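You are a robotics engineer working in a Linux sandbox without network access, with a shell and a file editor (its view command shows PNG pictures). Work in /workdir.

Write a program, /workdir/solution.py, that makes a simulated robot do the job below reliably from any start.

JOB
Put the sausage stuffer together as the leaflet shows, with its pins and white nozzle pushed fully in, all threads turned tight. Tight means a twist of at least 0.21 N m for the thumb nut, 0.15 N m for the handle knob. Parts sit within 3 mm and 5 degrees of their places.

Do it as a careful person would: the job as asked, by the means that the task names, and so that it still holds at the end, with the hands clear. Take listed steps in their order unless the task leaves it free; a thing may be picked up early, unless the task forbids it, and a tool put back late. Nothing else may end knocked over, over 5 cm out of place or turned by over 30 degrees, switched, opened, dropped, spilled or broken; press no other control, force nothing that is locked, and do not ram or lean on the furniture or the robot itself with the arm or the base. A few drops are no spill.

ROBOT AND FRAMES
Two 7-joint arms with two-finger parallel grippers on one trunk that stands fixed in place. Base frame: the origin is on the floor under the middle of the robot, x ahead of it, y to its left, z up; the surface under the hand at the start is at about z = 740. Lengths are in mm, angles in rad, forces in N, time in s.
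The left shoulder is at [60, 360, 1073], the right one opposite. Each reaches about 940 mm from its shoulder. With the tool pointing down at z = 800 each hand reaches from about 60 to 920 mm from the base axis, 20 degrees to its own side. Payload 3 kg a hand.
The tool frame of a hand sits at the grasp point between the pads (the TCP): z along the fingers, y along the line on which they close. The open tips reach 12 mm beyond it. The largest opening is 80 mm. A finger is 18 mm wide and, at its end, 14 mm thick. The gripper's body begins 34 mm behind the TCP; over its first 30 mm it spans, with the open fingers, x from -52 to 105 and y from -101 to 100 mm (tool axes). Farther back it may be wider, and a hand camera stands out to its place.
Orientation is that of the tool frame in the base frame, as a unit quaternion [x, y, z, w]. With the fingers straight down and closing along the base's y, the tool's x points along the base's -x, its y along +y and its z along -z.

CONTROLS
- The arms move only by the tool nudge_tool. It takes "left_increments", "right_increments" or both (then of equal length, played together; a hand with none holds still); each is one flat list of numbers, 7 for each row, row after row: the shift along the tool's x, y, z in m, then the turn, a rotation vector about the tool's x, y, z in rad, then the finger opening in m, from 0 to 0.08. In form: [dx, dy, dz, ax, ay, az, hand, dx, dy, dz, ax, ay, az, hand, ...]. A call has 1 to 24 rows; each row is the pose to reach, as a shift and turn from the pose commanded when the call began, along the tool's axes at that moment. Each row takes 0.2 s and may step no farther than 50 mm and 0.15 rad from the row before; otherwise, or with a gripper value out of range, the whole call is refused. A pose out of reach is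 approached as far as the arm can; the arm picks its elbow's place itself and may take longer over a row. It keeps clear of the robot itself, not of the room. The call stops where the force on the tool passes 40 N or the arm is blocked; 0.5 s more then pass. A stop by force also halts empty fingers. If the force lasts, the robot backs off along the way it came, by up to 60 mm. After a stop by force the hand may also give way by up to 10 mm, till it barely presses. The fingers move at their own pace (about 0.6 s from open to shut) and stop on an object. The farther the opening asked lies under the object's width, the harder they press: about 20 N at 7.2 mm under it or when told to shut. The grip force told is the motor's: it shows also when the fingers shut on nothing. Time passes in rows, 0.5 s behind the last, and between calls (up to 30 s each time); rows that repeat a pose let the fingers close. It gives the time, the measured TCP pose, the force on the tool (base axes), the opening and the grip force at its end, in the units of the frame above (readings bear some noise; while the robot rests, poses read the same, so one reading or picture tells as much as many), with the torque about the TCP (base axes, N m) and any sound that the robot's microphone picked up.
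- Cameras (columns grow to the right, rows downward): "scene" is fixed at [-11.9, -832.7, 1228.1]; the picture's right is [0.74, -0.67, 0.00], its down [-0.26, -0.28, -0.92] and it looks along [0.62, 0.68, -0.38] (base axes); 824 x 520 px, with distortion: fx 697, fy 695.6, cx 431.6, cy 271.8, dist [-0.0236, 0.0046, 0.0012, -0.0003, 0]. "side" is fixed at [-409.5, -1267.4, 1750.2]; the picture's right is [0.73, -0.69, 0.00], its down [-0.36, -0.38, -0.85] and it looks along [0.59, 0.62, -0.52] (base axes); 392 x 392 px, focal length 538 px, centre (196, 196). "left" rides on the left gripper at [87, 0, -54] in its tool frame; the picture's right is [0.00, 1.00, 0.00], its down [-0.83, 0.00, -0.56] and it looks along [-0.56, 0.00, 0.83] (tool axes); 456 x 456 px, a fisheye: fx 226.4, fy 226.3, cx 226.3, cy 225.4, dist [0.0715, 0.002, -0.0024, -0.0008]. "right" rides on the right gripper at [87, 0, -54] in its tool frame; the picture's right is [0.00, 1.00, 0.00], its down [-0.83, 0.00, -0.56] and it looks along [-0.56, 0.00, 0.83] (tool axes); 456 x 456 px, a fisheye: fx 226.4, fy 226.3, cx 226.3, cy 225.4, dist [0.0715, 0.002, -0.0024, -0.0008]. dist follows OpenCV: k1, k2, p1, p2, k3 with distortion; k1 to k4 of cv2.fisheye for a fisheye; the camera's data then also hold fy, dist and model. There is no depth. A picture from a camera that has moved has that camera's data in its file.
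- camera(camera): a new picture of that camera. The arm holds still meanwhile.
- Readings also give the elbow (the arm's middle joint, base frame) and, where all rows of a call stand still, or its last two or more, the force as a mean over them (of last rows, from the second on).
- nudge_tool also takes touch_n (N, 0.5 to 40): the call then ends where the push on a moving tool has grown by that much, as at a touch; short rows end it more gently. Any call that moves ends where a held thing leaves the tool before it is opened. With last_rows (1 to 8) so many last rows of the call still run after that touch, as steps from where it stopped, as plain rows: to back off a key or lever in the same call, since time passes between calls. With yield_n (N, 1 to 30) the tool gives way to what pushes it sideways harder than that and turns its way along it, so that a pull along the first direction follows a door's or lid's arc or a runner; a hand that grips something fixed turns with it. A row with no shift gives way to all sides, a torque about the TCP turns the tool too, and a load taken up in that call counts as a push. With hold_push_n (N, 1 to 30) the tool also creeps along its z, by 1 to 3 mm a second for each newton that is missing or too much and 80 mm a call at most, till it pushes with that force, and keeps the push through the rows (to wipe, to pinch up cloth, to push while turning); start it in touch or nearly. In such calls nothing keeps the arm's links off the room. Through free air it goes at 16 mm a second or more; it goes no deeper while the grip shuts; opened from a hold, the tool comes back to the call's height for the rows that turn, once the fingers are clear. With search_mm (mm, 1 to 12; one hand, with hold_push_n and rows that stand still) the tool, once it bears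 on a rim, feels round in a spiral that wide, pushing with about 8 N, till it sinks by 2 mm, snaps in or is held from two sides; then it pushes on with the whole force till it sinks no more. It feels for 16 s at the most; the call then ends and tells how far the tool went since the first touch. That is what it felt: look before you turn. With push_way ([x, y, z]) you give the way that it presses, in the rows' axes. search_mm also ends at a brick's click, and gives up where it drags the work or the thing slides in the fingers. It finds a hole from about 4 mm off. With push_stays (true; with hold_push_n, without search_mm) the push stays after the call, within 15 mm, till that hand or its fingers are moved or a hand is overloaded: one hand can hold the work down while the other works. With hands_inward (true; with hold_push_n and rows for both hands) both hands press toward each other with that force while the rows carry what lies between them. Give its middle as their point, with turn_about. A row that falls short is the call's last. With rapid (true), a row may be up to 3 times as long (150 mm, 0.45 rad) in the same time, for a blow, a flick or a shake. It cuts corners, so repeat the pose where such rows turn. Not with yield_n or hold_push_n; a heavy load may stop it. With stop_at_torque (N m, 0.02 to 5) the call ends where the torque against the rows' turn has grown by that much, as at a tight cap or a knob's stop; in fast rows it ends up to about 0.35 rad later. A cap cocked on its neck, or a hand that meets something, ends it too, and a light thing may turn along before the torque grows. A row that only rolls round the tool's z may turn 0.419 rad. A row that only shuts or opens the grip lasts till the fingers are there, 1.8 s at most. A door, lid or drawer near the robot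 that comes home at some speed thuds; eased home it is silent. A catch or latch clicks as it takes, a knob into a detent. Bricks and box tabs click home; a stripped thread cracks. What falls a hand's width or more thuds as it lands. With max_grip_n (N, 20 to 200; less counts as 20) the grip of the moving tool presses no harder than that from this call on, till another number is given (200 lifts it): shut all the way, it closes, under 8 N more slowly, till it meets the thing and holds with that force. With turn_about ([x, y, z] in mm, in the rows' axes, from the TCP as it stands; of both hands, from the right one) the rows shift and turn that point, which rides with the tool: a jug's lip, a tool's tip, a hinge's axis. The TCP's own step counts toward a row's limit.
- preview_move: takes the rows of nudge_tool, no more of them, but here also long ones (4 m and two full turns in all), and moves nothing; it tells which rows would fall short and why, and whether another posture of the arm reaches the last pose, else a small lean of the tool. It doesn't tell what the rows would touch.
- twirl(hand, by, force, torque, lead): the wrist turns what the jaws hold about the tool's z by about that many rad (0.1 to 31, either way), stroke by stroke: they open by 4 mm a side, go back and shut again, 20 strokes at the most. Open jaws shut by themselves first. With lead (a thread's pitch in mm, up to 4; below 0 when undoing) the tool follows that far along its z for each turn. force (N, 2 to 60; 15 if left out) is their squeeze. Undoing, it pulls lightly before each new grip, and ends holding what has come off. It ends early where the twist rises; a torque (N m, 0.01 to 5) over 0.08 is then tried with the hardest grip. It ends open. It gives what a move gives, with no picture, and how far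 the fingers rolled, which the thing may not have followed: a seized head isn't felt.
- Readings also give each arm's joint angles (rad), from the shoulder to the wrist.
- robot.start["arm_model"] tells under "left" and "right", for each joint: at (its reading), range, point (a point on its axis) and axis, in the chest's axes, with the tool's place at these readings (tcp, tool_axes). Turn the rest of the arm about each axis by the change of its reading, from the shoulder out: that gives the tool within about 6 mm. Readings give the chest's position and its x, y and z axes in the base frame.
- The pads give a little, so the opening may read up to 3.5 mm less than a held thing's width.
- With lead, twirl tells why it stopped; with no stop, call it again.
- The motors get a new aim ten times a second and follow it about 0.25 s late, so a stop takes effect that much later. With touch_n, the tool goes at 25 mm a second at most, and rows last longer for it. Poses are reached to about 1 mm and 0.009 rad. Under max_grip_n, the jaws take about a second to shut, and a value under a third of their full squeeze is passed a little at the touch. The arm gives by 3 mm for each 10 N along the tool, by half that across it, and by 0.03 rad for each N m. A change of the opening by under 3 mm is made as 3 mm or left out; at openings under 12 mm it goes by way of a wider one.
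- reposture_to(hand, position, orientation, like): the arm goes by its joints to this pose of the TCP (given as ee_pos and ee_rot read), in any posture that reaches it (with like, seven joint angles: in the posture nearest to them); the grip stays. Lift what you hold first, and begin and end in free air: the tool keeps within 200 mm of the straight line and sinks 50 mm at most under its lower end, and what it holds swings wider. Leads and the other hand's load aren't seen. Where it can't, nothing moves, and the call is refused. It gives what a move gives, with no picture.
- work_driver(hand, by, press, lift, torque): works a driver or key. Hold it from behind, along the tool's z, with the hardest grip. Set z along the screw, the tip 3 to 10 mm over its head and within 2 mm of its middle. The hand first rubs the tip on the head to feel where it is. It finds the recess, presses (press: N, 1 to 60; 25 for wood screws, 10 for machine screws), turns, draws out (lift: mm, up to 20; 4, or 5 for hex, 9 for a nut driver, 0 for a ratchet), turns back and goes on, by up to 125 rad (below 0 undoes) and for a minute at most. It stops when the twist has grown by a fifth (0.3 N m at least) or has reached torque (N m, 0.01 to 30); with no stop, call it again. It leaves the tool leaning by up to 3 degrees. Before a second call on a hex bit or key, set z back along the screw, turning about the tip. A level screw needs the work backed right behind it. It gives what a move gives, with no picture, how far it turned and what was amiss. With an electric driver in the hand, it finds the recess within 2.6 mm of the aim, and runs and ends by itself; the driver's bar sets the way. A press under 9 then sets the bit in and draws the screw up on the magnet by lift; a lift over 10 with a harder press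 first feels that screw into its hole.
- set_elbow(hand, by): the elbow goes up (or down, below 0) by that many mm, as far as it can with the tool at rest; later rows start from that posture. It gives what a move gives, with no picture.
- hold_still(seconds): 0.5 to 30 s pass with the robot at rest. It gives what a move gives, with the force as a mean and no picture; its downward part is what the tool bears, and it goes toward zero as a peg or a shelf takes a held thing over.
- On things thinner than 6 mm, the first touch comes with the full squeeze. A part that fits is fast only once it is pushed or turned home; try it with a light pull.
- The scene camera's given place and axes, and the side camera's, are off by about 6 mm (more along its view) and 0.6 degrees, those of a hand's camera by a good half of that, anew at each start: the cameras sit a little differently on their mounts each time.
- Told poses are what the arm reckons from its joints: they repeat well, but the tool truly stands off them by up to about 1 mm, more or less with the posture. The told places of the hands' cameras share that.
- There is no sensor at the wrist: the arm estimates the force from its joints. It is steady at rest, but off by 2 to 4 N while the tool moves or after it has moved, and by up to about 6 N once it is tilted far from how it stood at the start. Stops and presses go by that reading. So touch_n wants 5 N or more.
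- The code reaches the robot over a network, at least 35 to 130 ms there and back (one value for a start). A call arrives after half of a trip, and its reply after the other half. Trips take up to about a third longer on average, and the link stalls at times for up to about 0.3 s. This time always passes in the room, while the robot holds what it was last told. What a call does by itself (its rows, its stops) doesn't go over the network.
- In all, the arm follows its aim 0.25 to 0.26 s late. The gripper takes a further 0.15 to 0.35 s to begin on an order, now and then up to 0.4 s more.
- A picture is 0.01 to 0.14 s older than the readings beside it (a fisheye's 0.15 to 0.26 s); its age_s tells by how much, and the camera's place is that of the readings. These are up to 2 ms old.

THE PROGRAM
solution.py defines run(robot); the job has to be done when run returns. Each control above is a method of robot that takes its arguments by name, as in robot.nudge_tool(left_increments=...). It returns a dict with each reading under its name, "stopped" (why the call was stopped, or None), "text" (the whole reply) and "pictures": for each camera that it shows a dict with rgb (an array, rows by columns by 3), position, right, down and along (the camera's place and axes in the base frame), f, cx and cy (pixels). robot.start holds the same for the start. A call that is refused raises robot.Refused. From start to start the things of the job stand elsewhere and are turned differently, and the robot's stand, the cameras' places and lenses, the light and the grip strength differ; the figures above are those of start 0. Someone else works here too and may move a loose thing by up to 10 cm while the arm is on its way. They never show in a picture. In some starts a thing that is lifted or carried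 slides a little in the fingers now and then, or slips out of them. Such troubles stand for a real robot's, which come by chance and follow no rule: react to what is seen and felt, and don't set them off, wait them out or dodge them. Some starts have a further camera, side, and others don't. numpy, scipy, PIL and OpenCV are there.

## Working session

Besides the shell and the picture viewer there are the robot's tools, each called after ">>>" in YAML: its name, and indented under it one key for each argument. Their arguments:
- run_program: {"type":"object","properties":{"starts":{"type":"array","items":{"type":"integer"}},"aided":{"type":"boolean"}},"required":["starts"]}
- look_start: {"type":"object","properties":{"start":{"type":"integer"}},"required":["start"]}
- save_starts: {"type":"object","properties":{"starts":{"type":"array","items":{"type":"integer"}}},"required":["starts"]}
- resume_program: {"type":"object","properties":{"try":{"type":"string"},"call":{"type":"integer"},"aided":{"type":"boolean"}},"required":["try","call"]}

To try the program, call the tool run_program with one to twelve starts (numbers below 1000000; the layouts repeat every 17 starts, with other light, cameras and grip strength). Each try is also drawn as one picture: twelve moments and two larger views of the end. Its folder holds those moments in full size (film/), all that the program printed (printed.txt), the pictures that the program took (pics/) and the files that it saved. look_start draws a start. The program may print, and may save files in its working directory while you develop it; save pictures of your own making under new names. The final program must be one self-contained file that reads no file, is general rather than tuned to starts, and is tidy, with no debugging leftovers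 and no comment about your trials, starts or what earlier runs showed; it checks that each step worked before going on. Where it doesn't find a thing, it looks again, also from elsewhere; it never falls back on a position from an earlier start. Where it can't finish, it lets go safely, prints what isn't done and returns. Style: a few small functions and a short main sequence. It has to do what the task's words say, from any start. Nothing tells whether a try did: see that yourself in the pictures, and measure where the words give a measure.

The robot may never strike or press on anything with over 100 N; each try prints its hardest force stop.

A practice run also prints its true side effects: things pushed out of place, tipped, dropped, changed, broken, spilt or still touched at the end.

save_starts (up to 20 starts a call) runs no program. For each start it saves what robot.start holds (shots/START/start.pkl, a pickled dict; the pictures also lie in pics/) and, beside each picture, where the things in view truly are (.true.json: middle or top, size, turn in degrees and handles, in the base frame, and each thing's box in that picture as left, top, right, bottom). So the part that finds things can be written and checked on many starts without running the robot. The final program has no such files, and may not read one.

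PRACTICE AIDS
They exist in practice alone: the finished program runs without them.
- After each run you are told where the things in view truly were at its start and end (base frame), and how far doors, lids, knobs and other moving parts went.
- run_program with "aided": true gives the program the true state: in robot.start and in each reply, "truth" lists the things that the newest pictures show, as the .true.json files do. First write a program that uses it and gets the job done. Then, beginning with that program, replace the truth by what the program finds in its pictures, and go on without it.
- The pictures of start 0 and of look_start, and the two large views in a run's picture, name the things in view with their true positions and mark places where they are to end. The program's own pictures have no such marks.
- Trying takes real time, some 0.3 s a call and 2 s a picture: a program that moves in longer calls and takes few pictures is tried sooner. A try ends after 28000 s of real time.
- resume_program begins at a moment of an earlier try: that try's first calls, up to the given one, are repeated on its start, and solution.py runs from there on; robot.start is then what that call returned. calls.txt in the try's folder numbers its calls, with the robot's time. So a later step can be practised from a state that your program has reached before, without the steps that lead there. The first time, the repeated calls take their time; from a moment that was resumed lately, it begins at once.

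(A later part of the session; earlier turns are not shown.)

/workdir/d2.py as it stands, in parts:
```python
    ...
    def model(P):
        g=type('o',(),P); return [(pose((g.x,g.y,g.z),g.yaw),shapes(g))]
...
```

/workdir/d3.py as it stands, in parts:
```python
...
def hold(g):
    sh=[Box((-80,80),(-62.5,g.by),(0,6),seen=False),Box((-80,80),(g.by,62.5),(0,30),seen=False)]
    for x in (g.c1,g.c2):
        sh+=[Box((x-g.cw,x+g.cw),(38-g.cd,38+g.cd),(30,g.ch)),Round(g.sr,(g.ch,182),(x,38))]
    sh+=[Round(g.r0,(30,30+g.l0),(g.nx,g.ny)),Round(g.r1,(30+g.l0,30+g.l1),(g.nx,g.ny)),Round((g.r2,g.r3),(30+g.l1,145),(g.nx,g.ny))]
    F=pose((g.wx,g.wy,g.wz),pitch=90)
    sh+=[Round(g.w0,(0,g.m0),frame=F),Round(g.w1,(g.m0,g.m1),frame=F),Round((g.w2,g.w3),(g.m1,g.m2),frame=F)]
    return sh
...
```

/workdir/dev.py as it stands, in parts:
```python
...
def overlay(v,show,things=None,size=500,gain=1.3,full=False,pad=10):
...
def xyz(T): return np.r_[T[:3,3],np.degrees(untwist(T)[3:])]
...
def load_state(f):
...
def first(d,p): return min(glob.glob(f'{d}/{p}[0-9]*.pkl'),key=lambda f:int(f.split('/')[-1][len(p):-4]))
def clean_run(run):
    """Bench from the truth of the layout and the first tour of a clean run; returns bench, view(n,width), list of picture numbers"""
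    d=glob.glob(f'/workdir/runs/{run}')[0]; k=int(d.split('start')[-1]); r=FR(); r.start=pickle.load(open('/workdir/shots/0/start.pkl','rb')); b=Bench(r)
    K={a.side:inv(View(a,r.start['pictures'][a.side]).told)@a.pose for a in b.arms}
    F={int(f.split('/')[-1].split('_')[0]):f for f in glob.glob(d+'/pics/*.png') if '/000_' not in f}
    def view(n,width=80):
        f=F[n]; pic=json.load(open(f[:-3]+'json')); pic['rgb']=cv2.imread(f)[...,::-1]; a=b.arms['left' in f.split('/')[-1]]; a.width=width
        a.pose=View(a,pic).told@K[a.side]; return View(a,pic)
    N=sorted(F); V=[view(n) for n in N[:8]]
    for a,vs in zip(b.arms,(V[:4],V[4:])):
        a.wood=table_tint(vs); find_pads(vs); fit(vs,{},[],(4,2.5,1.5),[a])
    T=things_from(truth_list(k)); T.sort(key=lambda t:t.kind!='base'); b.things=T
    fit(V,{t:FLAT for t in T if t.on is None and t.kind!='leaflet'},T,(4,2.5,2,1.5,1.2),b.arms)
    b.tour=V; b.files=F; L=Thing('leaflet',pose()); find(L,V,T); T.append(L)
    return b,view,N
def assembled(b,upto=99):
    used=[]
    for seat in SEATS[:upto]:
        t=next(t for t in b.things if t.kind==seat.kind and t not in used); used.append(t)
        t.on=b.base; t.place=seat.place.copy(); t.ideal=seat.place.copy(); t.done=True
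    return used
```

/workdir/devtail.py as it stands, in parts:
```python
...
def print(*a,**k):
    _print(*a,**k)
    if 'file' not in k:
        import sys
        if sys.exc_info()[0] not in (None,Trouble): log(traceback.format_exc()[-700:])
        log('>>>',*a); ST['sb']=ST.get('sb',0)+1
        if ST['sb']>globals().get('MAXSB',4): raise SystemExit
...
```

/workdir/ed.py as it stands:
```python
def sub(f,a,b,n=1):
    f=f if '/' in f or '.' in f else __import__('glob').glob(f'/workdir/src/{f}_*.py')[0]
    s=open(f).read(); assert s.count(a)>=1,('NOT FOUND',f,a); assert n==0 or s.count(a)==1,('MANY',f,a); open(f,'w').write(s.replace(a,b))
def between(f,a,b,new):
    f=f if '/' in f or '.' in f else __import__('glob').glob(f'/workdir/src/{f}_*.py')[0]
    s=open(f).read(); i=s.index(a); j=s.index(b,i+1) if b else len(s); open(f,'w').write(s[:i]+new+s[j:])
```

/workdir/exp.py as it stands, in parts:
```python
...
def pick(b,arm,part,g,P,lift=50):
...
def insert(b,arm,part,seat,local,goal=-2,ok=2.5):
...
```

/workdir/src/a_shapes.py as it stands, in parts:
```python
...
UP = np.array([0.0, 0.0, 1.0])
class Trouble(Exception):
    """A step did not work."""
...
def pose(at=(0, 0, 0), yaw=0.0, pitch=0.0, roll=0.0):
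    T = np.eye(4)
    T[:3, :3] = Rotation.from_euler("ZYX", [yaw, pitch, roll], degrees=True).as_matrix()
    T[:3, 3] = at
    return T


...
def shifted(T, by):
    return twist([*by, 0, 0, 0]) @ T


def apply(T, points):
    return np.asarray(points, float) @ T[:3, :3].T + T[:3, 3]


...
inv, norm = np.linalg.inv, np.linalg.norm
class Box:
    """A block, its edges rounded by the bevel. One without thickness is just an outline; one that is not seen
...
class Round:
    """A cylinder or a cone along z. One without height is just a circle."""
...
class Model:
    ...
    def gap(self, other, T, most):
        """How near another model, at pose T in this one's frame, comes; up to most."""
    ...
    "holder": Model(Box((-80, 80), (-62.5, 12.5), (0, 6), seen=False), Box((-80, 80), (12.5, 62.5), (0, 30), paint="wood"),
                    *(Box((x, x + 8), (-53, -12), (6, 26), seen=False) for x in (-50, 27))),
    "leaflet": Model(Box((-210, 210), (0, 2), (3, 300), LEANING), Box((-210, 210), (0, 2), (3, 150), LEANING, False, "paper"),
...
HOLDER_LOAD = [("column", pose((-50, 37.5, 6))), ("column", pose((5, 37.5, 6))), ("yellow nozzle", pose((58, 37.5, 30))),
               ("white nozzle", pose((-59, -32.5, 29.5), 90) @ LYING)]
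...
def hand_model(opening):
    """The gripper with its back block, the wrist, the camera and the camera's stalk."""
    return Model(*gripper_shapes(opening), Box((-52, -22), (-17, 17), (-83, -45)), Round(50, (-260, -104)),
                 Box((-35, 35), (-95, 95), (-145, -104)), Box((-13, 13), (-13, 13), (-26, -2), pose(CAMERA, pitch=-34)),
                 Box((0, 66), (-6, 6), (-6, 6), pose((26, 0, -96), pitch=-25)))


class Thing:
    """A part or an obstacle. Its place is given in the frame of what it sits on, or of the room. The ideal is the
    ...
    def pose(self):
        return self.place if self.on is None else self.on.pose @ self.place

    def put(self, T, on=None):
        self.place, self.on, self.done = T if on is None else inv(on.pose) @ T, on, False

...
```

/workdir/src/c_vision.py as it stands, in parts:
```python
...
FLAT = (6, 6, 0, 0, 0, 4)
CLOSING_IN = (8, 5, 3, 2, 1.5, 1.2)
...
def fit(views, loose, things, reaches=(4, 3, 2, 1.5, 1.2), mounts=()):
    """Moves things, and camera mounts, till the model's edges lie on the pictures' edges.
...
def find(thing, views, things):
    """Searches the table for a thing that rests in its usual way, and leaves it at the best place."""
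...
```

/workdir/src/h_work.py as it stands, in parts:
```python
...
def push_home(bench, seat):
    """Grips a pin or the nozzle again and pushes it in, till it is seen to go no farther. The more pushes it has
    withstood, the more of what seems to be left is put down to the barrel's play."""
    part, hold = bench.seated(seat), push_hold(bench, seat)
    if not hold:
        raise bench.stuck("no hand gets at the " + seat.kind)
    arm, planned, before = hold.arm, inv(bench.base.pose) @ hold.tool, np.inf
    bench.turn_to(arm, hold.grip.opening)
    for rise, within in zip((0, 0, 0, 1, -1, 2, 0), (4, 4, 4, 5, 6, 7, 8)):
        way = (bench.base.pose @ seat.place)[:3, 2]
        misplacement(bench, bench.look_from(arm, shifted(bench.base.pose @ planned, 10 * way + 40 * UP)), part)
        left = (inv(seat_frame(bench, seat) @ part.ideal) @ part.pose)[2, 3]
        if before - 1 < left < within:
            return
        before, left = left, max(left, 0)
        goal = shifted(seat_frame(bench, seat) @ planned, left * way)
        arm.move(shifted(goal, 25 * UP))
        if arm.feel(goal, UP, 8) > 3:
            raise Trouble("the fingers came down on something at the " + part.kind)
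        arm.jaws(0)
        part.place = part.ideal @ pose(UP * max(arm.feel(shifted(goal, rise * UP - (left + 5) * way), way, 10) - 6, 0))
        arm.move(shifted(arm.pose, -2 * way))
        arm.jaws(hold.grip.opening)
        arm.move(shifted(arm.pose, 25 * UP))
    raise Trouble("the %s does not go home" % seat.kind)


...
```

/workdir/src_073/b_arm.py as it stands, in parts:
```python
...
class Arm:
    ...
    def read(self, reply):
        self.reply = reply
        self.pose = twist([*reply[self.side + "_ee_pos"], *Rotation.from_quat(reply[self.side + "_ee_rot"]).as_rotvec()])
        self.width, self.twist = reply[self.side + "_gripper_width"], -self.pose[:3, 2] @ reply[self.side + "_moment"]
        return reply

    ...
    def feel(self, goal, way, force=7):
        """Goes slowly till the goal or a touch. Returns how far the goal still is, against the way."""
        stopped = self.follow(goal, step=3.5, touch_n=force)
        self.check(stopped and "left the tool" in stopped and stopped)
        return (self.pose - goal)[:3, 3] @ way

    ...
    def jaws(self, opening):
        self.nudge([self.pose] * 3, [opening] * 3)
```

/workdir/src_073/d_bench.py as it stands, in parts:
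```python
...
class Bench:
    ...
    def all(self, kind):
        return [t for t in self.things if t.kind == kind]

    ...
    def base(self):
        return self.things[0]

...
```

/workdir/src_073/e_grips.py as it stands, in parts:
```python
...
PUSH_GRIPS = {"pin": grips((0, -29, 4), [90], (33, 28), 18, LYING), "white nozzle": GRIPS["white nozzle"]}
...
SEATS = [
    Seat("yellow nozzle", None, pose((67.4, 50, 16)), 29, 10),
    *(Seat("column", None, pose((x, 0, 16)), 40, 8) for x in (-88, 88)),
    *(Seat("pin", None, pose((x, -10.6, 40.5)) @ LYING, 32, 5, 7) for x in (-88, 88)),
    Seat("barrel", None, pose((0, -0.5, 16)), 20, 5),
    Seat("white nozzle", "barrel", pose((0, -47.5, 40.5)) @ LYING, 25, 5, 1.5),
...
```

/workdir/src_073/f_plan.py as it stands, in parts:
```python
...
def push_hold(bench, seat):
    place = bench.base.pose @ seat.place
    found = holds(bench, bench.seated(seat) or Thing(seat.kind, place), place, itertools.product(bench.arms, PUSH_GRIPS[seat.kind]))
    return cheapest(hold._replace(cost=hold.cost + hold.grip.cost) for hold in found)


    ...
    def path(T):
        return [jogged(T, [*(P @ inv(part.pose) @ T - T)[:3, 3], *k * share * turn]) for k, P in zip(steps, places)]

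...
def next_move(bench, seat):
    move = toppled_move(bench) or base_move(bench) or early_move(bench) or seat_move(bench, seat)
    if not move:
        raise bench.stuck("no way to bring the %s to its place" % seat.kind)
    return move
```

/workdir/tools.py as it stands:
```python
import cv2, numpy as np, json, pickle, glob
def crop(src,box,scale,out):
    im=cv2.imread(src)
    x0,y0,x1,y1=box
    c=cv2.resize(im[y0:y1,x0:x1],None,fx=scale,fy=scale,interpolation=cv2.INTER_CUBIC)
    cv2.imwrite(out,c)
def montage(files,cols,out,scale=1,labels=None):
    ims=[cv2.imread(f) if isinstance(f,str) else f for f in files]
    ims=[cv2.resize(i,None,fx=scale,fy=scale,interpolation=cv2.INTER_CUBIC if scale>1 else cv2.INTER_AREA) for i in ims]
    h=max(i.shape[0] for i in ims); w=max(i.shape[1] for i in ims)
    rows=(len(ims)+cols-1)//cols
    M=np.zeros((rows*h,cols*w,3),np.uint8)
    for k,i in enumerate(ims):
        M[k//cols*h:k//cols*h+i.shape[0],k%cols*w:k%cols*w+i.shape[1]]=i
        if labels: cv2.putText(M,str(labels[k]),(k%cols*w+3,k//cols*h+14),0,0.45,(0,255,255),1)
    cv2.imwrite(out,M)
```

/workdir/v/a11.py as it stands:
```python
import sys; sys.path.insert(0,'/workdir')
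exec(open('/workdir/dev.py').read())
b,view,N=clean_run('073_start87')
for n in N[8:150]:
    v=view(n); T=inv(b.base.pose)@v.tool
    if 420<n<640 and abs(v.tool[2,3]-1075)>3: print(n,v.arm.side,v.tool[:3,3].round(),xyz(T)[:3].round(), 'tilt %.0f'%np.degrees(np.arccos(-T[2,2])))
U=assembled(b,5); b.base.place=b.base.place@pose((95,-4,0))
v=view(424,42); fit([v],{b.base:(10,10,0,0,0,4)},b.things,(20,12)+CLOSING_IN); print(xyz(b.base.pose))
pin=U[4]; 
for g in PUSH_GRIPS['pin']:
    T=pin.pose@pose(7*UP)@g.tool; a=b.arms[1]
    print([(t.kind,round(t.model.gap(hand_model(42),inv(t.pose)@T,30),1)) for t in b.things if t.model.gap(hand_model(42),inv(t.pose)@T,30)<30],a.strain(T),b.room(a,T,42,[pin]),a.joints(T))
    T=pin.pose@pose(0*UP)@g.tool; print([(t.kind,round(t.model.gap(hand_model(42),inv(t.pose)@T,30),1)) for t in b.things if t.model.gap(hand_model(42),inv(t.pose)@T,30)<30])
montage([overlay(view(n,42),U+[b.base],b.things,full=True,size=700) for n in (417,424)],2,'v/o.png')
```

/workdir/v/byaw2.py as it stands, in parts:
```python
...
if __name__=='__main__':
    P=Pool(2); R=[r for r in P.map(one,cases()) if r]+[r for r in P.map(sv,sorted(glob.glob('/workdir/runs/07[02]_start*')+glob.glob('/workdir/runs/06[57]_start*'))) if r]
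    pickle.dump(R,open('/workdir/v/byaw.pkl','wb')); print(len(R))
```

View /workdir/v/o.png

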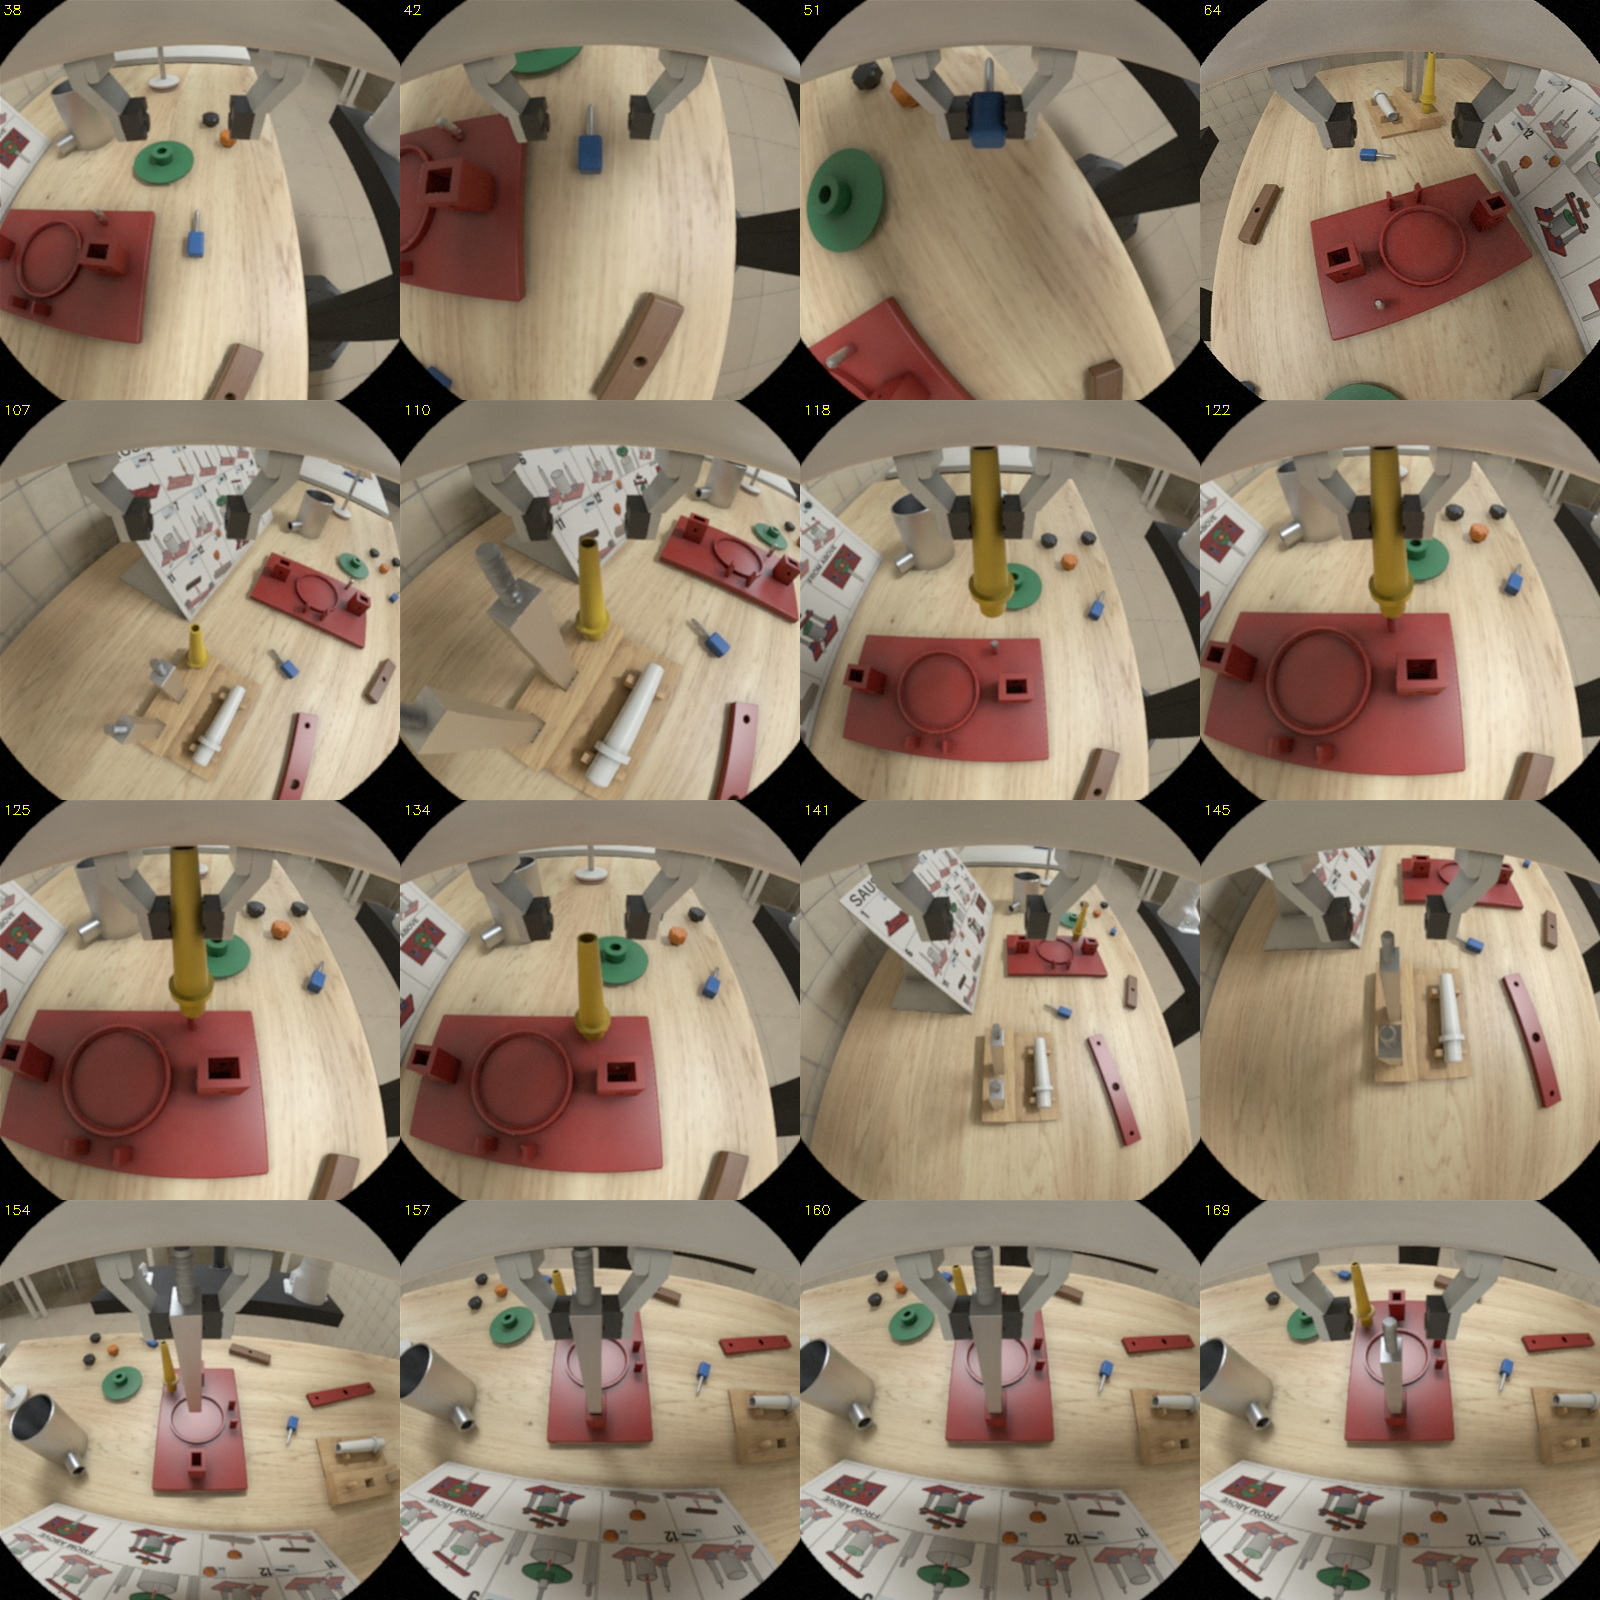

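```bash
cd /workdir && python - <<'EOF'
s=open('dev.py').read()
s=s.replace("find(L,V,T); T.append(L)\n","find(L,V,T); T.append(L)\n    if not b.all('holder'): H=Thing('holder',pose()); T+=[H]+[Thing(k,p,H) for k,p in HOLDER_LOAD]; find(H,V,T)\n")
open('dev.py','w').write(s)
EOF
rm v/o.png; export OMP_NUM_THREADS=1; python v/a11.py | tail -n +15; cat /tmp/bash_jobs.1000/8f1d7be98e67/stdout | tail -n +8
```

```text
[572.09 -89.33 740.     0.     0.   124.93]
[('base', np.float64(13.5)), ('pin', np.float64(12.0)), ('holder', np.float64(1.2)), ('column', np.float64(20.5))] 0 1.2195137848423485 (array([578.4 , 115.29, 982.14]), array([ 351.94,  333.81, 1217.53]), np.float64(-75.091319199522))
[('base', np.float64(13.5)), ('pin', np.float64(12.0)), ('holder', np.float64(1.2)), ('column', np.float64(13.5))]
[('base', np.float64(13.7)), ('pin', np.float64(12.0)), ('holder', np.float64(10.8)), ('column', np.float64(14.8))] 0 10.795768470415283 (array([564.54, 106.47, 987.4 ]), array([ 342.46,  319.09, 1232.19]), np.float64(-74.15399798959464))
[('base', np.float64(13.7)), ('pin', np.float64(12.0)), ('holder', np.float64(10.8)), ('column', np.float64(7.8))]
```

View /workdir/v/o.png

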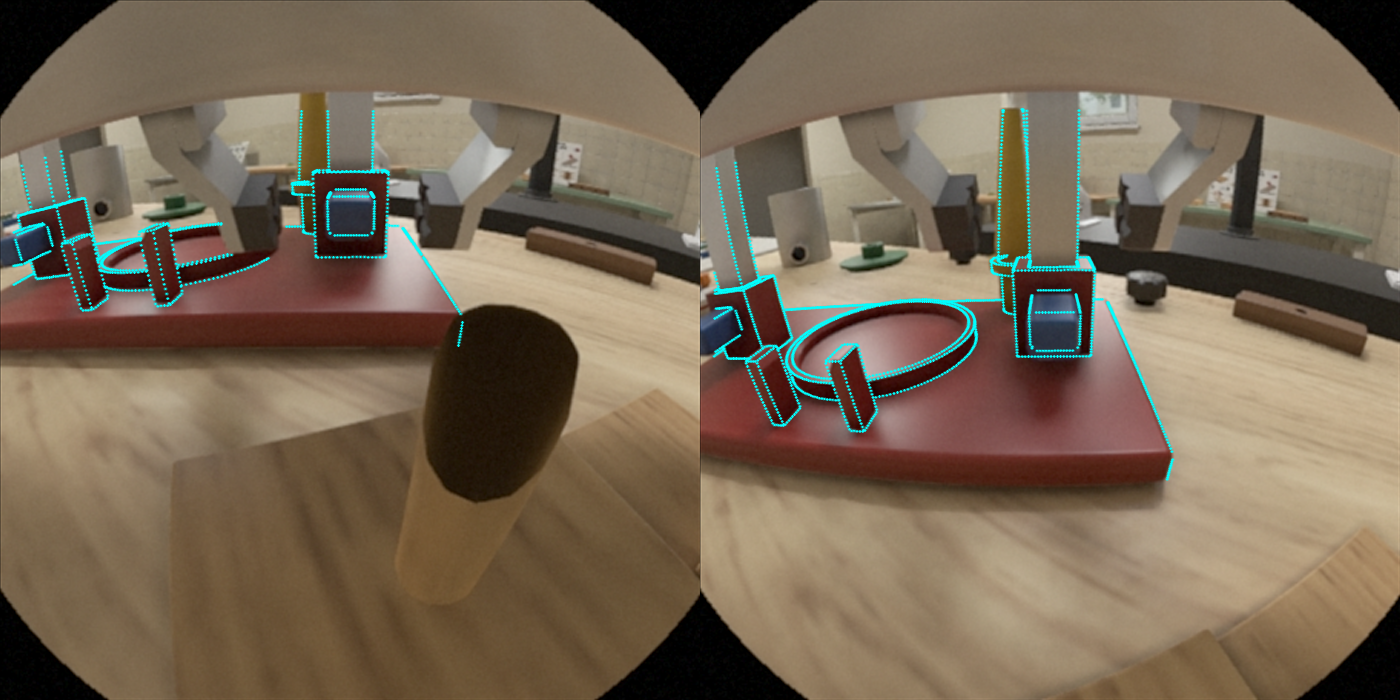

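```bash
cd /workdir && cat > v/e5.py <<'EOF'
from ed import *
sub('a','''                    *(Box((x, x + 8), (-53, -12), (6, 26), seen=False) for x in (-50, 27))),''','''                    *(Box((x, x + 8), (-53, -12), (6, 26), seen=False) for x in (-50, 27)), Round(3.5, (30, 60), (58, 37.5), seen=False)),''')
sub('h','''        if arm.feel(goal, UP, 8) > 3:
            raise Trouble("the fingers came down on something at the " + part.kind)
        arm.jaws(0)
        part.place''','''        if arm.feel(goal, UP, 8) > 3:
            arm.mishaps.append(hold.tool)
            raise Trouble("the fingers came down on something at the " + part.kind)
        arm.jaws(0)
        part.place''')
EOF
PYTHONPATH=. python v/e5.py; cat > v/a12.py <<'EOF'
import sys; sys.path.insert(0,'/workdir')
exec(open('/workdir/dev.py').read())
b,view,N=clean_run('073_start87'); H=b.all('holder')[0]; H.model.shapes[-1].seen=True
b.things=[H]
fit([view(252),view(255)],{H:FLAT},b.things)
montage([overlay(view(n,42),[H],b.things,size=520,full=n>400) for n in (252,255,417)],3,'v/o.png')
EOF
export OMP_NUM_THREADS=1; python v/a12.py; cat /tmp/bash_jobs.1000/8f1d7be98e67/stdout | tail -n +8
```

```text
1 063_start1:172 knob 90.0 [array([0.  , 0.  , 0.  , 0.06, 7.36]), array([ 90.  , -15.69,  -0.22,   0.24,   8.98])]
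2 063_start1:200 knob 90.0 [array([0.  , 0.  , 0.  , 0.07, 6.86]), array([180.  , -90.  ,  -0.  ,   0.16,  10.1 ])]
60 072_start78:671 nut 24.0 [array([126.36, -36.39,   0.83,   0.26,  23.37]), array([103.21, -94.85,   0.82,   0.27,  22.18])]
61 072_start78:715 nut 24.0 [array([ 47.72, -45.56,   0.8 ,   0.25,  22.74]), array([ 46.66, 136.05,   0.83,   0.23,  22.67])]
time 11.668286591160054
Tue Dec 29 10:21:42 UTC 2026
```

View /workdir/v/o.png

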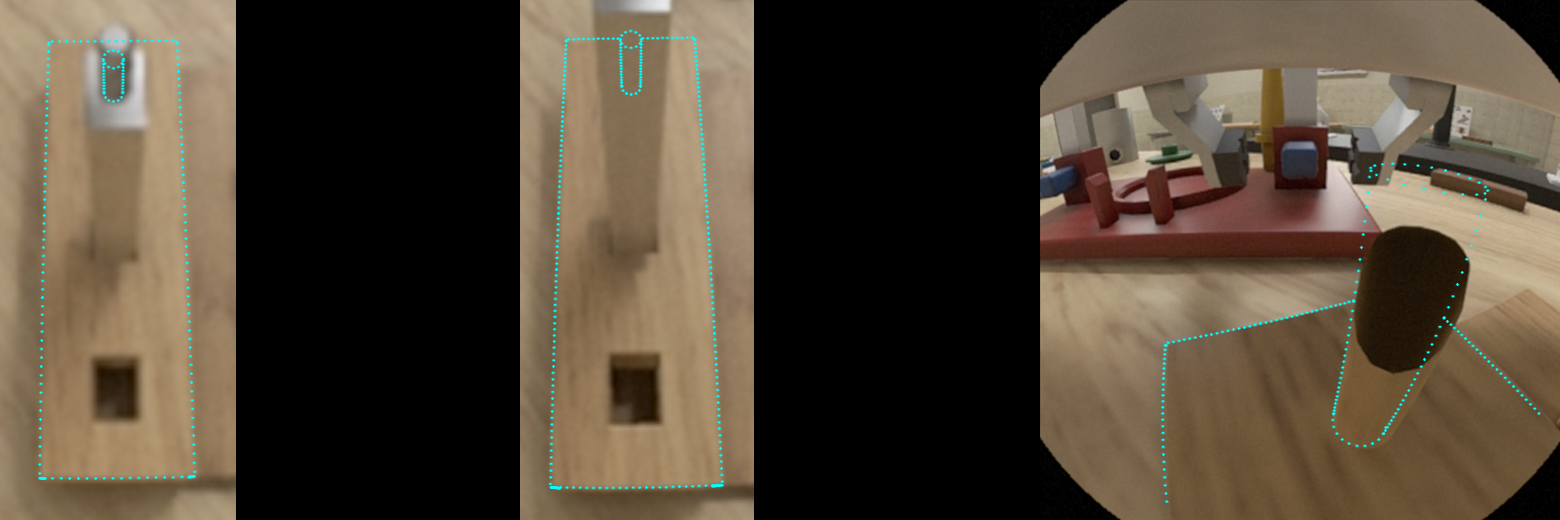

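```bash
cd /workdir && sed -i 's/Round(3.5, (30, 60), (58, 37.5), seen=False)/Round(4, (30, 57), (58, 37.5), seen=False)/' src/a_shapes.py && cat fuzz.py | head -70; echo ------; cat sim.py | head -50; cat src/f_plan.py | sed -n 1,70p
```

```text
# kinematic dry run of the whole program with random moves and drops: python fuzz.py seed...
exec(open('/workdir/v/q.py').read())
import traceback
G=dict(rng=None,b=None,ev=[],bad=set(),at='')
def nudge(s,poses,openings=None,**o):
    b=G['b']
    if openings: s.opening=openings[-1]
    s.width=s.opening if s.opening else G.get('w',0)
    for T in poses[::3]+poses[-1:]:
        st=s.strain(T)
        if st>1.12 and not (norm(T[:3,3]-s.home[:3,3])<150): G['bad'].add('strain:%s:%s'%(s.side[0],G['at']))
        if not G.get('low') and b.room(s,T,s.opening,[t for t in b.things if t in G.get('ign',[])],0)<-4: G['bad'].add('hit:%s'%G['at'])
    o_=b.arms[s is b.arms[0]]
    if G['at'][:7]!='tighten' and s.gap(poses[-1],o_,o_.pose)<-10: G['bad'].add('arms:%s'%G['at'])
    s.pose=poses[-1]
Arm.nudge=nudge; Arm.wound_up=lambda s:False
Arm.read=lambda s,r: Arm_read(s,r) if 'left_ee_pos' in r else r
def Arm_read(s,reply):
    s.reply=reply; s.pose=twist([*reply[s.side+"_ee_pos"],*Rotation.from_quat(reply[s.side+"_ee_rot"]).as_rotvec()]); s.width=80; s.twist=0
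FR.twirl=lambda s,**k:{'stopped':'twist'}
Bench.look=lambda s,a:None
def check_neighbours(*a): pass
def locate_held(*a): pass
def try_places(*a): pass
def holds_twist(*a): return True
def shows(*a): return False
def is_askew(*a): return False
def examine(b,p): list(inspect(b,p)); return True
def locate_stuffer(b,v,hosts,*a):
    r=G['rng']; b.base.place=G['base']@pose((*r.normal(0,.8,2),0),r.normal(0,.2))
    for h in hosts: h.place=h.ideal@pose((*r.normal(0,.6,2),0))
def misplacement(b,v,p): locate_stuffer(b,v,{p:0}); return np.zeros(3)
def survey(b):
    G['base']=b.base.place
    for arm in b.arms:
        b.turn_to(arm,80); arm.pose=arm.within_reach(tool_pose((*LOOKOUTS[arm.side][-1],TABLE+335),0,-10))
def scatter(b,t,reach,turn,rest=None):
    r=G['rng']
    for _ in range(200):
        a,d=r.uniform(0,6.3),r.uniform(.3,1)*reach; at=np.r_[t.pose[:2,3]+d*np.array([np.cos(a),np.sin(a)]),0]
        P=pose(at,r.uniform(-180,180))@rests(t.kind)[rest] if rest is not None else shifted(t.pose,at-t.pose[:3,3]*[1,1,0])
        if gap_round(b,t,P,turn)>=turn and apply(P,t.model.cloud)[:,0].min()>b.edge-10 and -640<P[1,3]<450: t.put(P); return True
def locate(b,v,t,hi):
    r=G['rng']
    if not hi and not G.get('moved') and t.on is None and r.random()<.08 and scatter(b,t,100,15):
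        G['moved']=1; G['ev'].append('~%s%s'%(t.kind[:4],t.pose[:2,3].round())); raise Trouble('moved')
def stage(name):
    f=globals()[name]
    def g(b,*a):
        old=G['at'],G.get('ign',[]); p=next((x for x in a if isinstance(x,Thing)),None) or next((b.seated(x) for x in a if isinstance(x,Seat)),None) or a[0].thing
        G['at']=name+':'+p.kind; G['ign']=[p]+(b.all('handle') if name=='tighten' else []); G['w']=a[0].grip.width if name=='take' else G.get('w',0)
        try: r=f(b,*a)
        finally: G['at'],G['ign']=old
        if name=='take' and r and p.kind in DROPS and G['rng'].random()<.09:
            arm=p.on; k=G['rng'].choice(DROPS[p.kind]); p.put(p.pose)
            if scatter(b,p,130,2,k): G['w']=0; arm.width=0; G['ev'].append('v%s%d%s'%(p.kind[:4],k,p.pose[:2,3].round())); raise Trouble('dropped')
            p.put(p.pose,arm)
        return r
    globals()[name]=g
DROPS={'nut':[0,1,2,3],'knob':[0,1,2],'pin':[0,0,0,1],'bar':[0],'handle':[0,0,1],'cover':[0,0,0,1],'barrel':[0],'plunger':[0],'column':[1,1,2],'yellow nozzle':[1],'white nozzle':[0]}
for n in('take','install','put_down','tighten','push_home','shove'): stage(n)
_nm=next_move
def next_move(b,seat):
    G['n']+=1; return _nm(b,seat)
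def store(b,f):
    idx=lambda o: None if o is None else (o.side if isinstance(o,Arm) else b.things.index(o))
    pickle.dump(dict(done=[t.done for t in b.things],edge=b.edge,things=[(t.kind,t.place,idx(t.on),t.ideal) for t in b.things],arms=[(a.mount,a.opening) for a in b.arms],poses=[a.pose for a in b.arms]),open(f,'wb'))
if __name__=='__main__':
  ST=sorted(glob.glob('/workdir/states/*.pkl'))+[min(glob.glob(d+'/s*.pkl'),key=lambda f:int(f.split('/s')[-1][:-4])) for d in sorted(glob.glob('/workdir/runs/05[8]_*')+glob.glob('/workdir/runs/06[5]_*')) if glob.glob(d+'/s*.pkl')]
  for seed in map(int,sys.argv[1:]):
------
exec(open('/workdir/dev.py').read())
import time,sys
class FR: pass
def bench_for(k):
    f=sorted(glob.glob(f'/workdir/states/{k}.pkl'))
    if f: return load_state(f[0])
    r=FR(); r.start=pickle.load(open(f'/workdir/shots/{k%17}/start.pkl','rb'))
    f=sorted(glob.glob(f'/workdir/runs/*_start{k%17+17}/truth.pkl'))
    b=Bench(r); b.things=things_from(pickle.load(open(f[0],'rb'))['truth'] if f else truth_list(k))
    if not b.all('leaflet'): b.things.append(Thing('leaflet',pose((max(b.all('base')[0].pose[0,3]+250,900),-150,740),-90)))
    b.things.sort(key=lambda t:t.kind!='base'); b.edge=min(apply(t.pose,t.model.cloud)[:,0].min() for t in b.things); return b

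if __name__=='__main__':
  for k in map(int,sys.argv[1:]):
    b=bench_for(k); t0=time.time()
    s=f'{k} base {b.base.pose[:2,3].round()} {heading(b.base.pose[:,0]):.0f}: '
    try:
      for seat in SEATS:
        for n in range(12):
            m=next_move(b,seat)
            if isinstance(m,Drag):
                s+='DRAG %s %s '%(m.thing.kind,m.shift[:2].round()); s+='(o%d c%.0f) '%(m.opening,m.cost); m.thing.put(shifted(m.thing.pose,m.shift)); continue
            s+='%s%s:%s%.0f '%('' if m.seat else '>',m.part.kind[:4],m.pick.arm.side[0],m.cost)
            m.part.put(m.put.place,b.base if m.seat else None); m.part.ideal=m.part.place
            if m.seat: break
        else: raise Trouble('loop')
        if seat.torque: q=strokes(b,seat); s+='(%s%d) '%(q.arm.side[0],q.sweep)
    except Trouble as e: s+='TROUBLE %s %s'%(seat.kind,e)
    print(s,'%.0fs'%(time.time()-t0),flush=True)


# ---------------------------------------------------------------- planning

Hold = collections.namedtuple("Hold", "cost arm grip place tool")
Move = collections.namedtuple("Move", "cost part pick put seat")
Drag = collections.namedtuple("Drag", "cost thing arm tool opening shift slack")
Haul = collections.namedtuple("Haul", "cost part pick path place")
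Strokes = collections.namedtuple("Strokes", "cost arm tool sweep steady")
MIDDLE = np.array([560, 0, TABLE])  # where both hands reach
DETOUR = 100  # the cost of having to put a part down once more


def cheapest(options):
    return min((o for o in options if o and o[0] < np.inf), key=lambda o: o[0], default=None)


def discomfort(bench, arm, poses, opening, ignore=(), limit=np.inf):
    """The cost of going through these poses; infinite where the arm would not reach or would touch something."""
    cost = max(arm.effort(T, bench.leeway) for T in poses)
    for T in poses:
        room = bench.room(arm, T, opening, ignore, 20) if cost < limit else 0
        cost += (40 / room - 2) / len(poses) if room >= (1 if bench.leeway > 0 else 3) else np.inf
    return cost


def lifting(T, way=UP):
    return [shifted(T, way * height) for height in (0, 25, 50)]


def holds(bench, part, place, pairs, motion=lifting, leans=(0,)):
    """For each pair of an arm and a grip that can, the easiest way to go through a motion with the part at a place."""
    spins = [place @ pose(yaw=yaw) for yaw in range(0, 360, PERIODS.get(part.kind, 15))]
    for arm, grip in pairs:
        best = Hold(np.inf, arm, grip, None, None)
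        options = [(P, P @ grip.tool @ pose(pitch=lean), lean) for P in spins for lean in leans if (P @ grip.tool)[2, 2] < -0.4]
        for P, T, lean in sorted(options, key=lambda option: abs(option[2]) + arm.effort(option[1], bench.leeway)):
            cost = abs(lean) + discomfort(bench, arm, motion(T), grip.opening, [part], best.cost - abs(lean))
            best = Hold(cost, arm, grip, P, T) if cost < best.cost else best
        if best.cost < np.inf:
            yield best


def best_of(found, count):
    return sorted(found, key=lambda hold: hold.cost + hold.grip.cost)[:count]


def pairs_of(found):
    return {(hold.arm, hold.grip): hold for hold in found}


def pick_holds(bench, part, place=None, pairs=None, leans=(0,)):
    """The holds in which the part can be taken up, if nothing is over it."""
    place, usual = part.pose if place is None else place, GRIPS[part.kind] + SPARE_GRIPS.get(part.kind, [])
    gaps = [gap_round(bench, part, shifted(place, UP * height), 4) for height in range(0, 60, 10)]
    if min(gaps) > gaps[0] - 2:
        yield from holds(bench, part, place, itertools.product(bench.arms, usual) if pairs is None else pairs, leans=leans)


def seat_holds(bench, seat):
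    place = bench.base.pose @ seat.place

    def motion(T):
        poses = [shifted(T, place[:3, 2] * left) for left in np.linspace(seat.short, seat.stroke + 12, 3)]
        return poses + [poses[0] @ pose(yaw=yaw) for yaw in (30, 60) if seat.torque]

    meant = bench.with_things([Thing(t.kind, t.ideal, t.on) if t.done else t for t in bench.things])
    return holds(meant, Thing(seat.kind, place), place, itertools.product(bench.arms, GRIPS[seat.kind]), motion)
```

```bash
cd /workdir && cat > v/plan17.py <<'EOF'
import sys; sys.path.insert(0,'/workdir')
exec(open('/workdir/dev.py').read())
import time
from multiprocessing import Pool
def one(d):
    b=load_state(first(d,'s')); t0=time.time(); k=int(d.split('start')[-1]); s=f'{k%17}: '
    try:
      for seat in SEATS[:7]:
        for n in range(12):
            m=next_move(b,seat)
            if isinstance(m,Drag):
                s+='DRAG %s %s '%(m.thing.kind,m.shift[:2].round()); m.thing.put(shifted(m.thing.pose,m.shift)); continue
            s+='%s%s:%s%.0f '%('' if m.seat else '>',m.part.kind[:4],m.pick.arm.side[0],m.cost)
            m.part.put(m.put.place,b.base if m.seat else None); m.part.ideal=m.part.place
            if m.seat: m.part.done=True; break
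        else: raise Trouble('loop')
    except Trouble as e: s+='TROUBLE %s %s'%(seat.kind,e)
    print(s,'%.0fs'%(time.time()-t0),flush=True)
if __name__=='__main__':
    D={}
    for d in sorted(glob.glob('/workdir/runs/07[02]_start*')): D[int(d.split('start')[-1])%17]=d
    print(sorted(D)); Pool(2).map(one,[D[k] for k in sorted(D)],1)
EOF
export OMP_NUM_THREADS=1; time timeout 500 python v/plan17.py
```

```text
[0, 1, 2, 3, 4, 5, 6, 7, 8, 9, 10, 11, 12, 13, 14, 15, 16]
0: >nut:r6 yell:r3 colu:l1 colu:r8 >pin:l8 pin:l3 >barr:r0 >pin:l13 pin:r4 barr:r0 whit:r4  21s
1: >nut:r6 DRAG base [-30   0] >barr:r1 >pin:r14 yell:r9 colu:l1 colu:r7 pin:r3 >pin:r8 pin:r4 barr:r0 whit:r3  22s
3: >pin:l15 DRAG base [-30   0] yell:l2 colu:l4 colu:l0 pin:l4 pin:l3 barr:r0 whit:l6  14s
4: yell:l2 colu:l0 colu:l0 pin:l7 >pin:l9 pin:l3 barr:r0 whit:l4  14s
2: >bar:l11 >pin:l120 >nut:l3 DRAG base [-90  60] yell:l2 colu:l2 colu:l0 pin:r9 >pin:l23 pin:l6 barr:r2 whit:l2  33s
6: DRAG base [-30   0] >pin:r8 yell:l10 colu:l5 colu:l7 pin:r3 >pin:r6 pin:r3 barr:r1 whit:l8  16s
5: >hand:l11 DRAG base [-30   0] yell:l8 colu:l1 colu:l4 DRAG bar [-32. 105.] pin:l4 >pin:r6 pin:l3 barr:r2 >whit:l3 whit:r5  31s
8: yell:r9 colu:r13 >colu:l2 colu:r2 >plun:r3 pin:r3 pin:r3 barr:r1 whit:r7  9s
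7: >pin:l118 >nut:r7 DRAG base [-120    0] yell:l3 colu:l5 colu:l1 >pin:r12 pin:r8 pin:l6 barr:r0 whit:l10  24s
10: >nut:r6 DRAG base [-60   0] yell:l3 colu:l0 colu:l0 >barr:r0 pin:r3 >pin:r12 pin:r9 barr:r0 >whit:l5 whit:r4  17s
9: yell:r8 colu:l9 DRAG handle [-59.  54.] colu:r11 pin:r3 >pin:r6 pin:r3 barr:r8 whit:r8  24s
12: DRAG base [  0 -30] >nut:r6 yell:r4 colu:l5 colu:r4 pin:r3 >pin:r7 pin:r3 barr:r1 whit:r2  11s
11: >hand:r8 DRAG base [-30  30] >nut:l4 yell:l7 colu:l3 colu:l7 pin:l3 pin:l5 barr:r3 whit:l3  17s
13: >barr:r0 DRAG base [  0 -30] yell:r4 colu:l4 colu:r10 >pin:r7 pin:r3 >pin:r23 pin:r5 barr:r0 whit:l4  15s
14: >pin:r6 DRAG base [-30   0] yell:l28 colu:l8 >colu:l7 colu:r3 >barr:r1 pin:r3 >pin:l13 pin:r8 barr:r0 >whit:l5 whit:r2  12s
15: yell:l8 colu:l3 colu:l5 pin:r3 pin:r4 barr:r0 whit:l5  7s
16: >cove:r2 yell:r3 colu:l0 colu:l3 >pin:r6 pin:l3 >pin:r7 pin:r3 barr:r0 whit:r3  13s
real	2m34.639s
user	4m57.809s
sys	0m0.131s
```

```bash
cd /workdir && cat > v/a11.py <<'EOF'
import sys; sys.path.insert(0,'/workdir')
exec(open('/workdir/dev.py').read())
b,view,N=clean_run('073_start87')
U=assembled(b,5); b.base.place=b.base.place@pose((95,-4,0)); H=b.all('holder')[0]
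v=view(424,42); fit([v],{b.base:(10,10,0,0,0,4)},b.things,(20,12)+CLOSING_IN); print(xyz(b.base.pose),xyz(H.pose))
for n in (406,409,417,424): print(n,H.model.gap(hand_model(42),inv(H.pose)@view(n).tool,30),apply(inv(view(n).tool)@H.pose,(58,37.5,57)))
pin=U[4]
for g in PUSH_GRIPS['pin']:
  for left in (7,0):
    T=pin.pose@pose(left*UP)@g.tool; print(left,[(t.kind,round(t.model.gap(hand_model(42),inv(t.pose)@T,30),1)) for t in b.things if t.model.gap(hand_model(42),inv(t.pose)@T,30)<30],apply(inv(T)@H.pose,(58,37.5,57)))
h=push_hold(b,SEATS[4]); print(h and (h.cost,h.arm.side))
for n in (460,497,534,569):
    fit([view(n,42)],{H:FLAT},b.things,CLOSING_IN); print(xyz(H.pose))
EOF
export OMP_NUM_THREADS=1; python v/a11.py; sed -n 93,175p src/f_plan.py
```

```text
[572.09 -89.33 740.     0.     0.   124.93] [ 656.3   151.3   740.     -0.     -0.   -125.95]
406 16.401315461653965 [ 74.7  -7.5 -40.9]
409 11.074393457520998 [ 79.05  -6.73 -44.39]
417 12.095429107233329 [ 78.63  -7.55 -43.45]
424 23.74118307014689 [114.16  -8.74 -29.63]
7 [('base', np.float64(13.5)), ('pin', np.float64(12.0)), ('holder', np.float64(-7.7)), ('column', np.float64(20.5))] [ 91.91  -6.63 -74.59]
0 [('base', np.float64(13.5)), ('pin', np.float64(12.0)), ('holder', np.float64(-6.8)), ('column', np.float64(13.5))] [ 97.78  -6.63 -78.4 ]
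7 [('base', np.float64(13.7)), ('pin', np.float64(12.0)), ('holder', np.float64(-10.3)), ('column', np.float64(14.8))] [ 98.06  -6.63 -66.3 ]
0 [('base', np.float64(13.7)), ('pin', np.float64(12.0)), ('holder', np.float64(-6.8)), ('column', np.float64(7.8))] [104.24  -6.63 -69.58]
None
[ 656.02  151.24  740.     -0.     -0.   -126.72]
[ 655.36  151.25  740.     -0.     -0.   -125.61]
[ 657.01  150.87  740.     -0.     -0.   -126.87]
[ 657.85  150.24  740.     -0.     -0.   -126.85]
def strokes(bench, seat):
    """How a nut is turned, or the knob while the other hand steadies the handle."""
    base, right, left = bench.base.pose, *bench.arms

    def option(arm, yaw, sweep, steady=None):
        T = base @ seat.place @ tool_pose(21 * UP, yaw)
        poses = [shifted(T, 45 * UP)] + [T @ pose(yaw=yaw) for yaw in np.linspace(0, sweep, 7)]
        cost = 90 / sweep + discomfort(bench, arm, poses, 40, [bench.seated(seat)])
        if steady:
            cost += discomfort(bench, steady[0], [steady[1], steady[1] @ pose(-45 * UP)], 44, bench.all("handle"))
            cost += np.inf if norm(arm.forearm(T)[:, None] - steady[0].forearm(steady[1]), axis=2).min() < 160 else 0
        return Strokes(cost, arm, T, sweep, steady)

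    if seat.kind == "nut":
        return cheapest(option(arm, yaw, sweep) for arm in bench.arms for yaw in np.arange(0, 360, 22.5) for sweep in (135, 90))
    return cheapest(option(arm, end + yaw, sweep, (other, base @ pose(yaw=end) @ tool_pose((43, 0, 219), 180, 67)))
                    for arm, other in ((right, left), (left, right)) for end in (0, 180)
                    for yaw, sweep in ((45, 90), (45, 45), (22.5, 45), (0, 45)))


def is_open(bench, seat):
    """Whether the hands can do all that this seat needs."""
    return any(seat_holds(bench, seat)) and (seat.kind != "pin" or push_hold(bench, seat)) and (not seat.torque or strokes(bench, seat))


def stages(bench, base_pose):
    """Each seat that is still empty, with the bench as it will be at its turn, less the loose parts."""
    base, placed = Thing("base", base_pose), []
    for seat in SEATS:
        if not bench.seated(seat):
            yield seat, bench.with_things([base, *placed, *bench.all("holder"), *bench.all("leaflet")])
        placed.append(Thing(seat.kind, seat.place, base))


def stage_of(bench, part):
    return next(stage for stage in stages(bench, bench.base.pose) if stage[0].kind == part.kind)


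def direct(bench, part, seat):
    puts = pairs_of(seat_holds(bench, seat))
    return cheapest(Move(pick.cost + pick.grip.cost + puts[key].cost, part, pick, puts[key], seat)
                    for key, pick in pairs_of(pick_holds(bench, part, pairs=puts)).items())


def free_spots(bench, part, away):
    """Places on the table that are clear of other things, and well away from some points; the best first."""
    reach = part.model.half.min()
    spots = np.array(list(itertools.product(np.arange(bench.edge + reach + 20, 800, 25), range(-600, 310, 25), [TABLE + 10])))
    gaps = [t.model.distance(apply(inv(t.pose), spots)) - (30 if t.model.half[2] > 40 else 0) for t in bench.things if t is not part]
    gaps = np.min(gaps + [norm(spots[:, :2] - point[:2], axis=1) - 190 for point in away], 0) - reach
    merit = np.where(gaps > 18, np.minimum(gaps, 90) - 0.1 * norm(spots - MIDDLE, axis=1), -np.inf)
    while merit.max() > -np.inf:
        spot = spots[merit.argmax()]
        merit[norm(spots - spot, axis=1) < 55] = -np.inf
        yield spot * [1, 1, 0]


def gap_round(bench, thing, place, most):
    """How near the thing would come to others at this place."""
    return gap_to([t for t in bench.things if not t.rides(thing) and t is not thing.on], thing.model, place, most)


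def lies_free(bench, part, place, gap=18):
    return apply(place, part.model.cloud)[:, 0].min() > bench.edge and gap_round(bench, part, place, gap) >= gap


def turning_holds(bench, part, rank):
    """The ways of holding the part in which it can be set down in a more usual rest than this one."""
    bare, middle = bench.with_things([Thing("base", pose())]), MIDDLE * [1, 1, 0]
    places = [shifted(T, middle) for rest in rests(part.kind)[:rank] for T in turnings(part.kind, rest, 90)]
    return pairs_of(hold for place in places for hold in pick_holds(bare, part, place, leans=(0, 13)))


def transfer(bench, part, away=(), held=None):
    """A move of the part to a place on the table from which it can go to its seat, or that is a step towards that."""
    (seat, later), now = stage_of(bench, part), rest_of(part.kind, part.pose)
    goals = [pairs_of(seat_holds(later, seat))] + [turning_holds(bench, part, rank + 1) for rank in range(now)]
    picks, both = pairs_of([held] if held else best_of(pick_holds(bench, part), 12)), later.with_things(later.things + bench.loose())

    def move_to(place, rank):
        leans = (0, 13, -13, 26, -26) if held else (0,) if rank == now else (0, 13)
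        puts = pairs_of(holds(bench, part, place, picks, lambda T: lifting(shifted(T, UP * (3 if held else 0))), leans))
        move = cheapest(Move(put.cost + put.grip.cost + picks[key].cost, part, picks[key], put, None) for key, put in puts.items())
```

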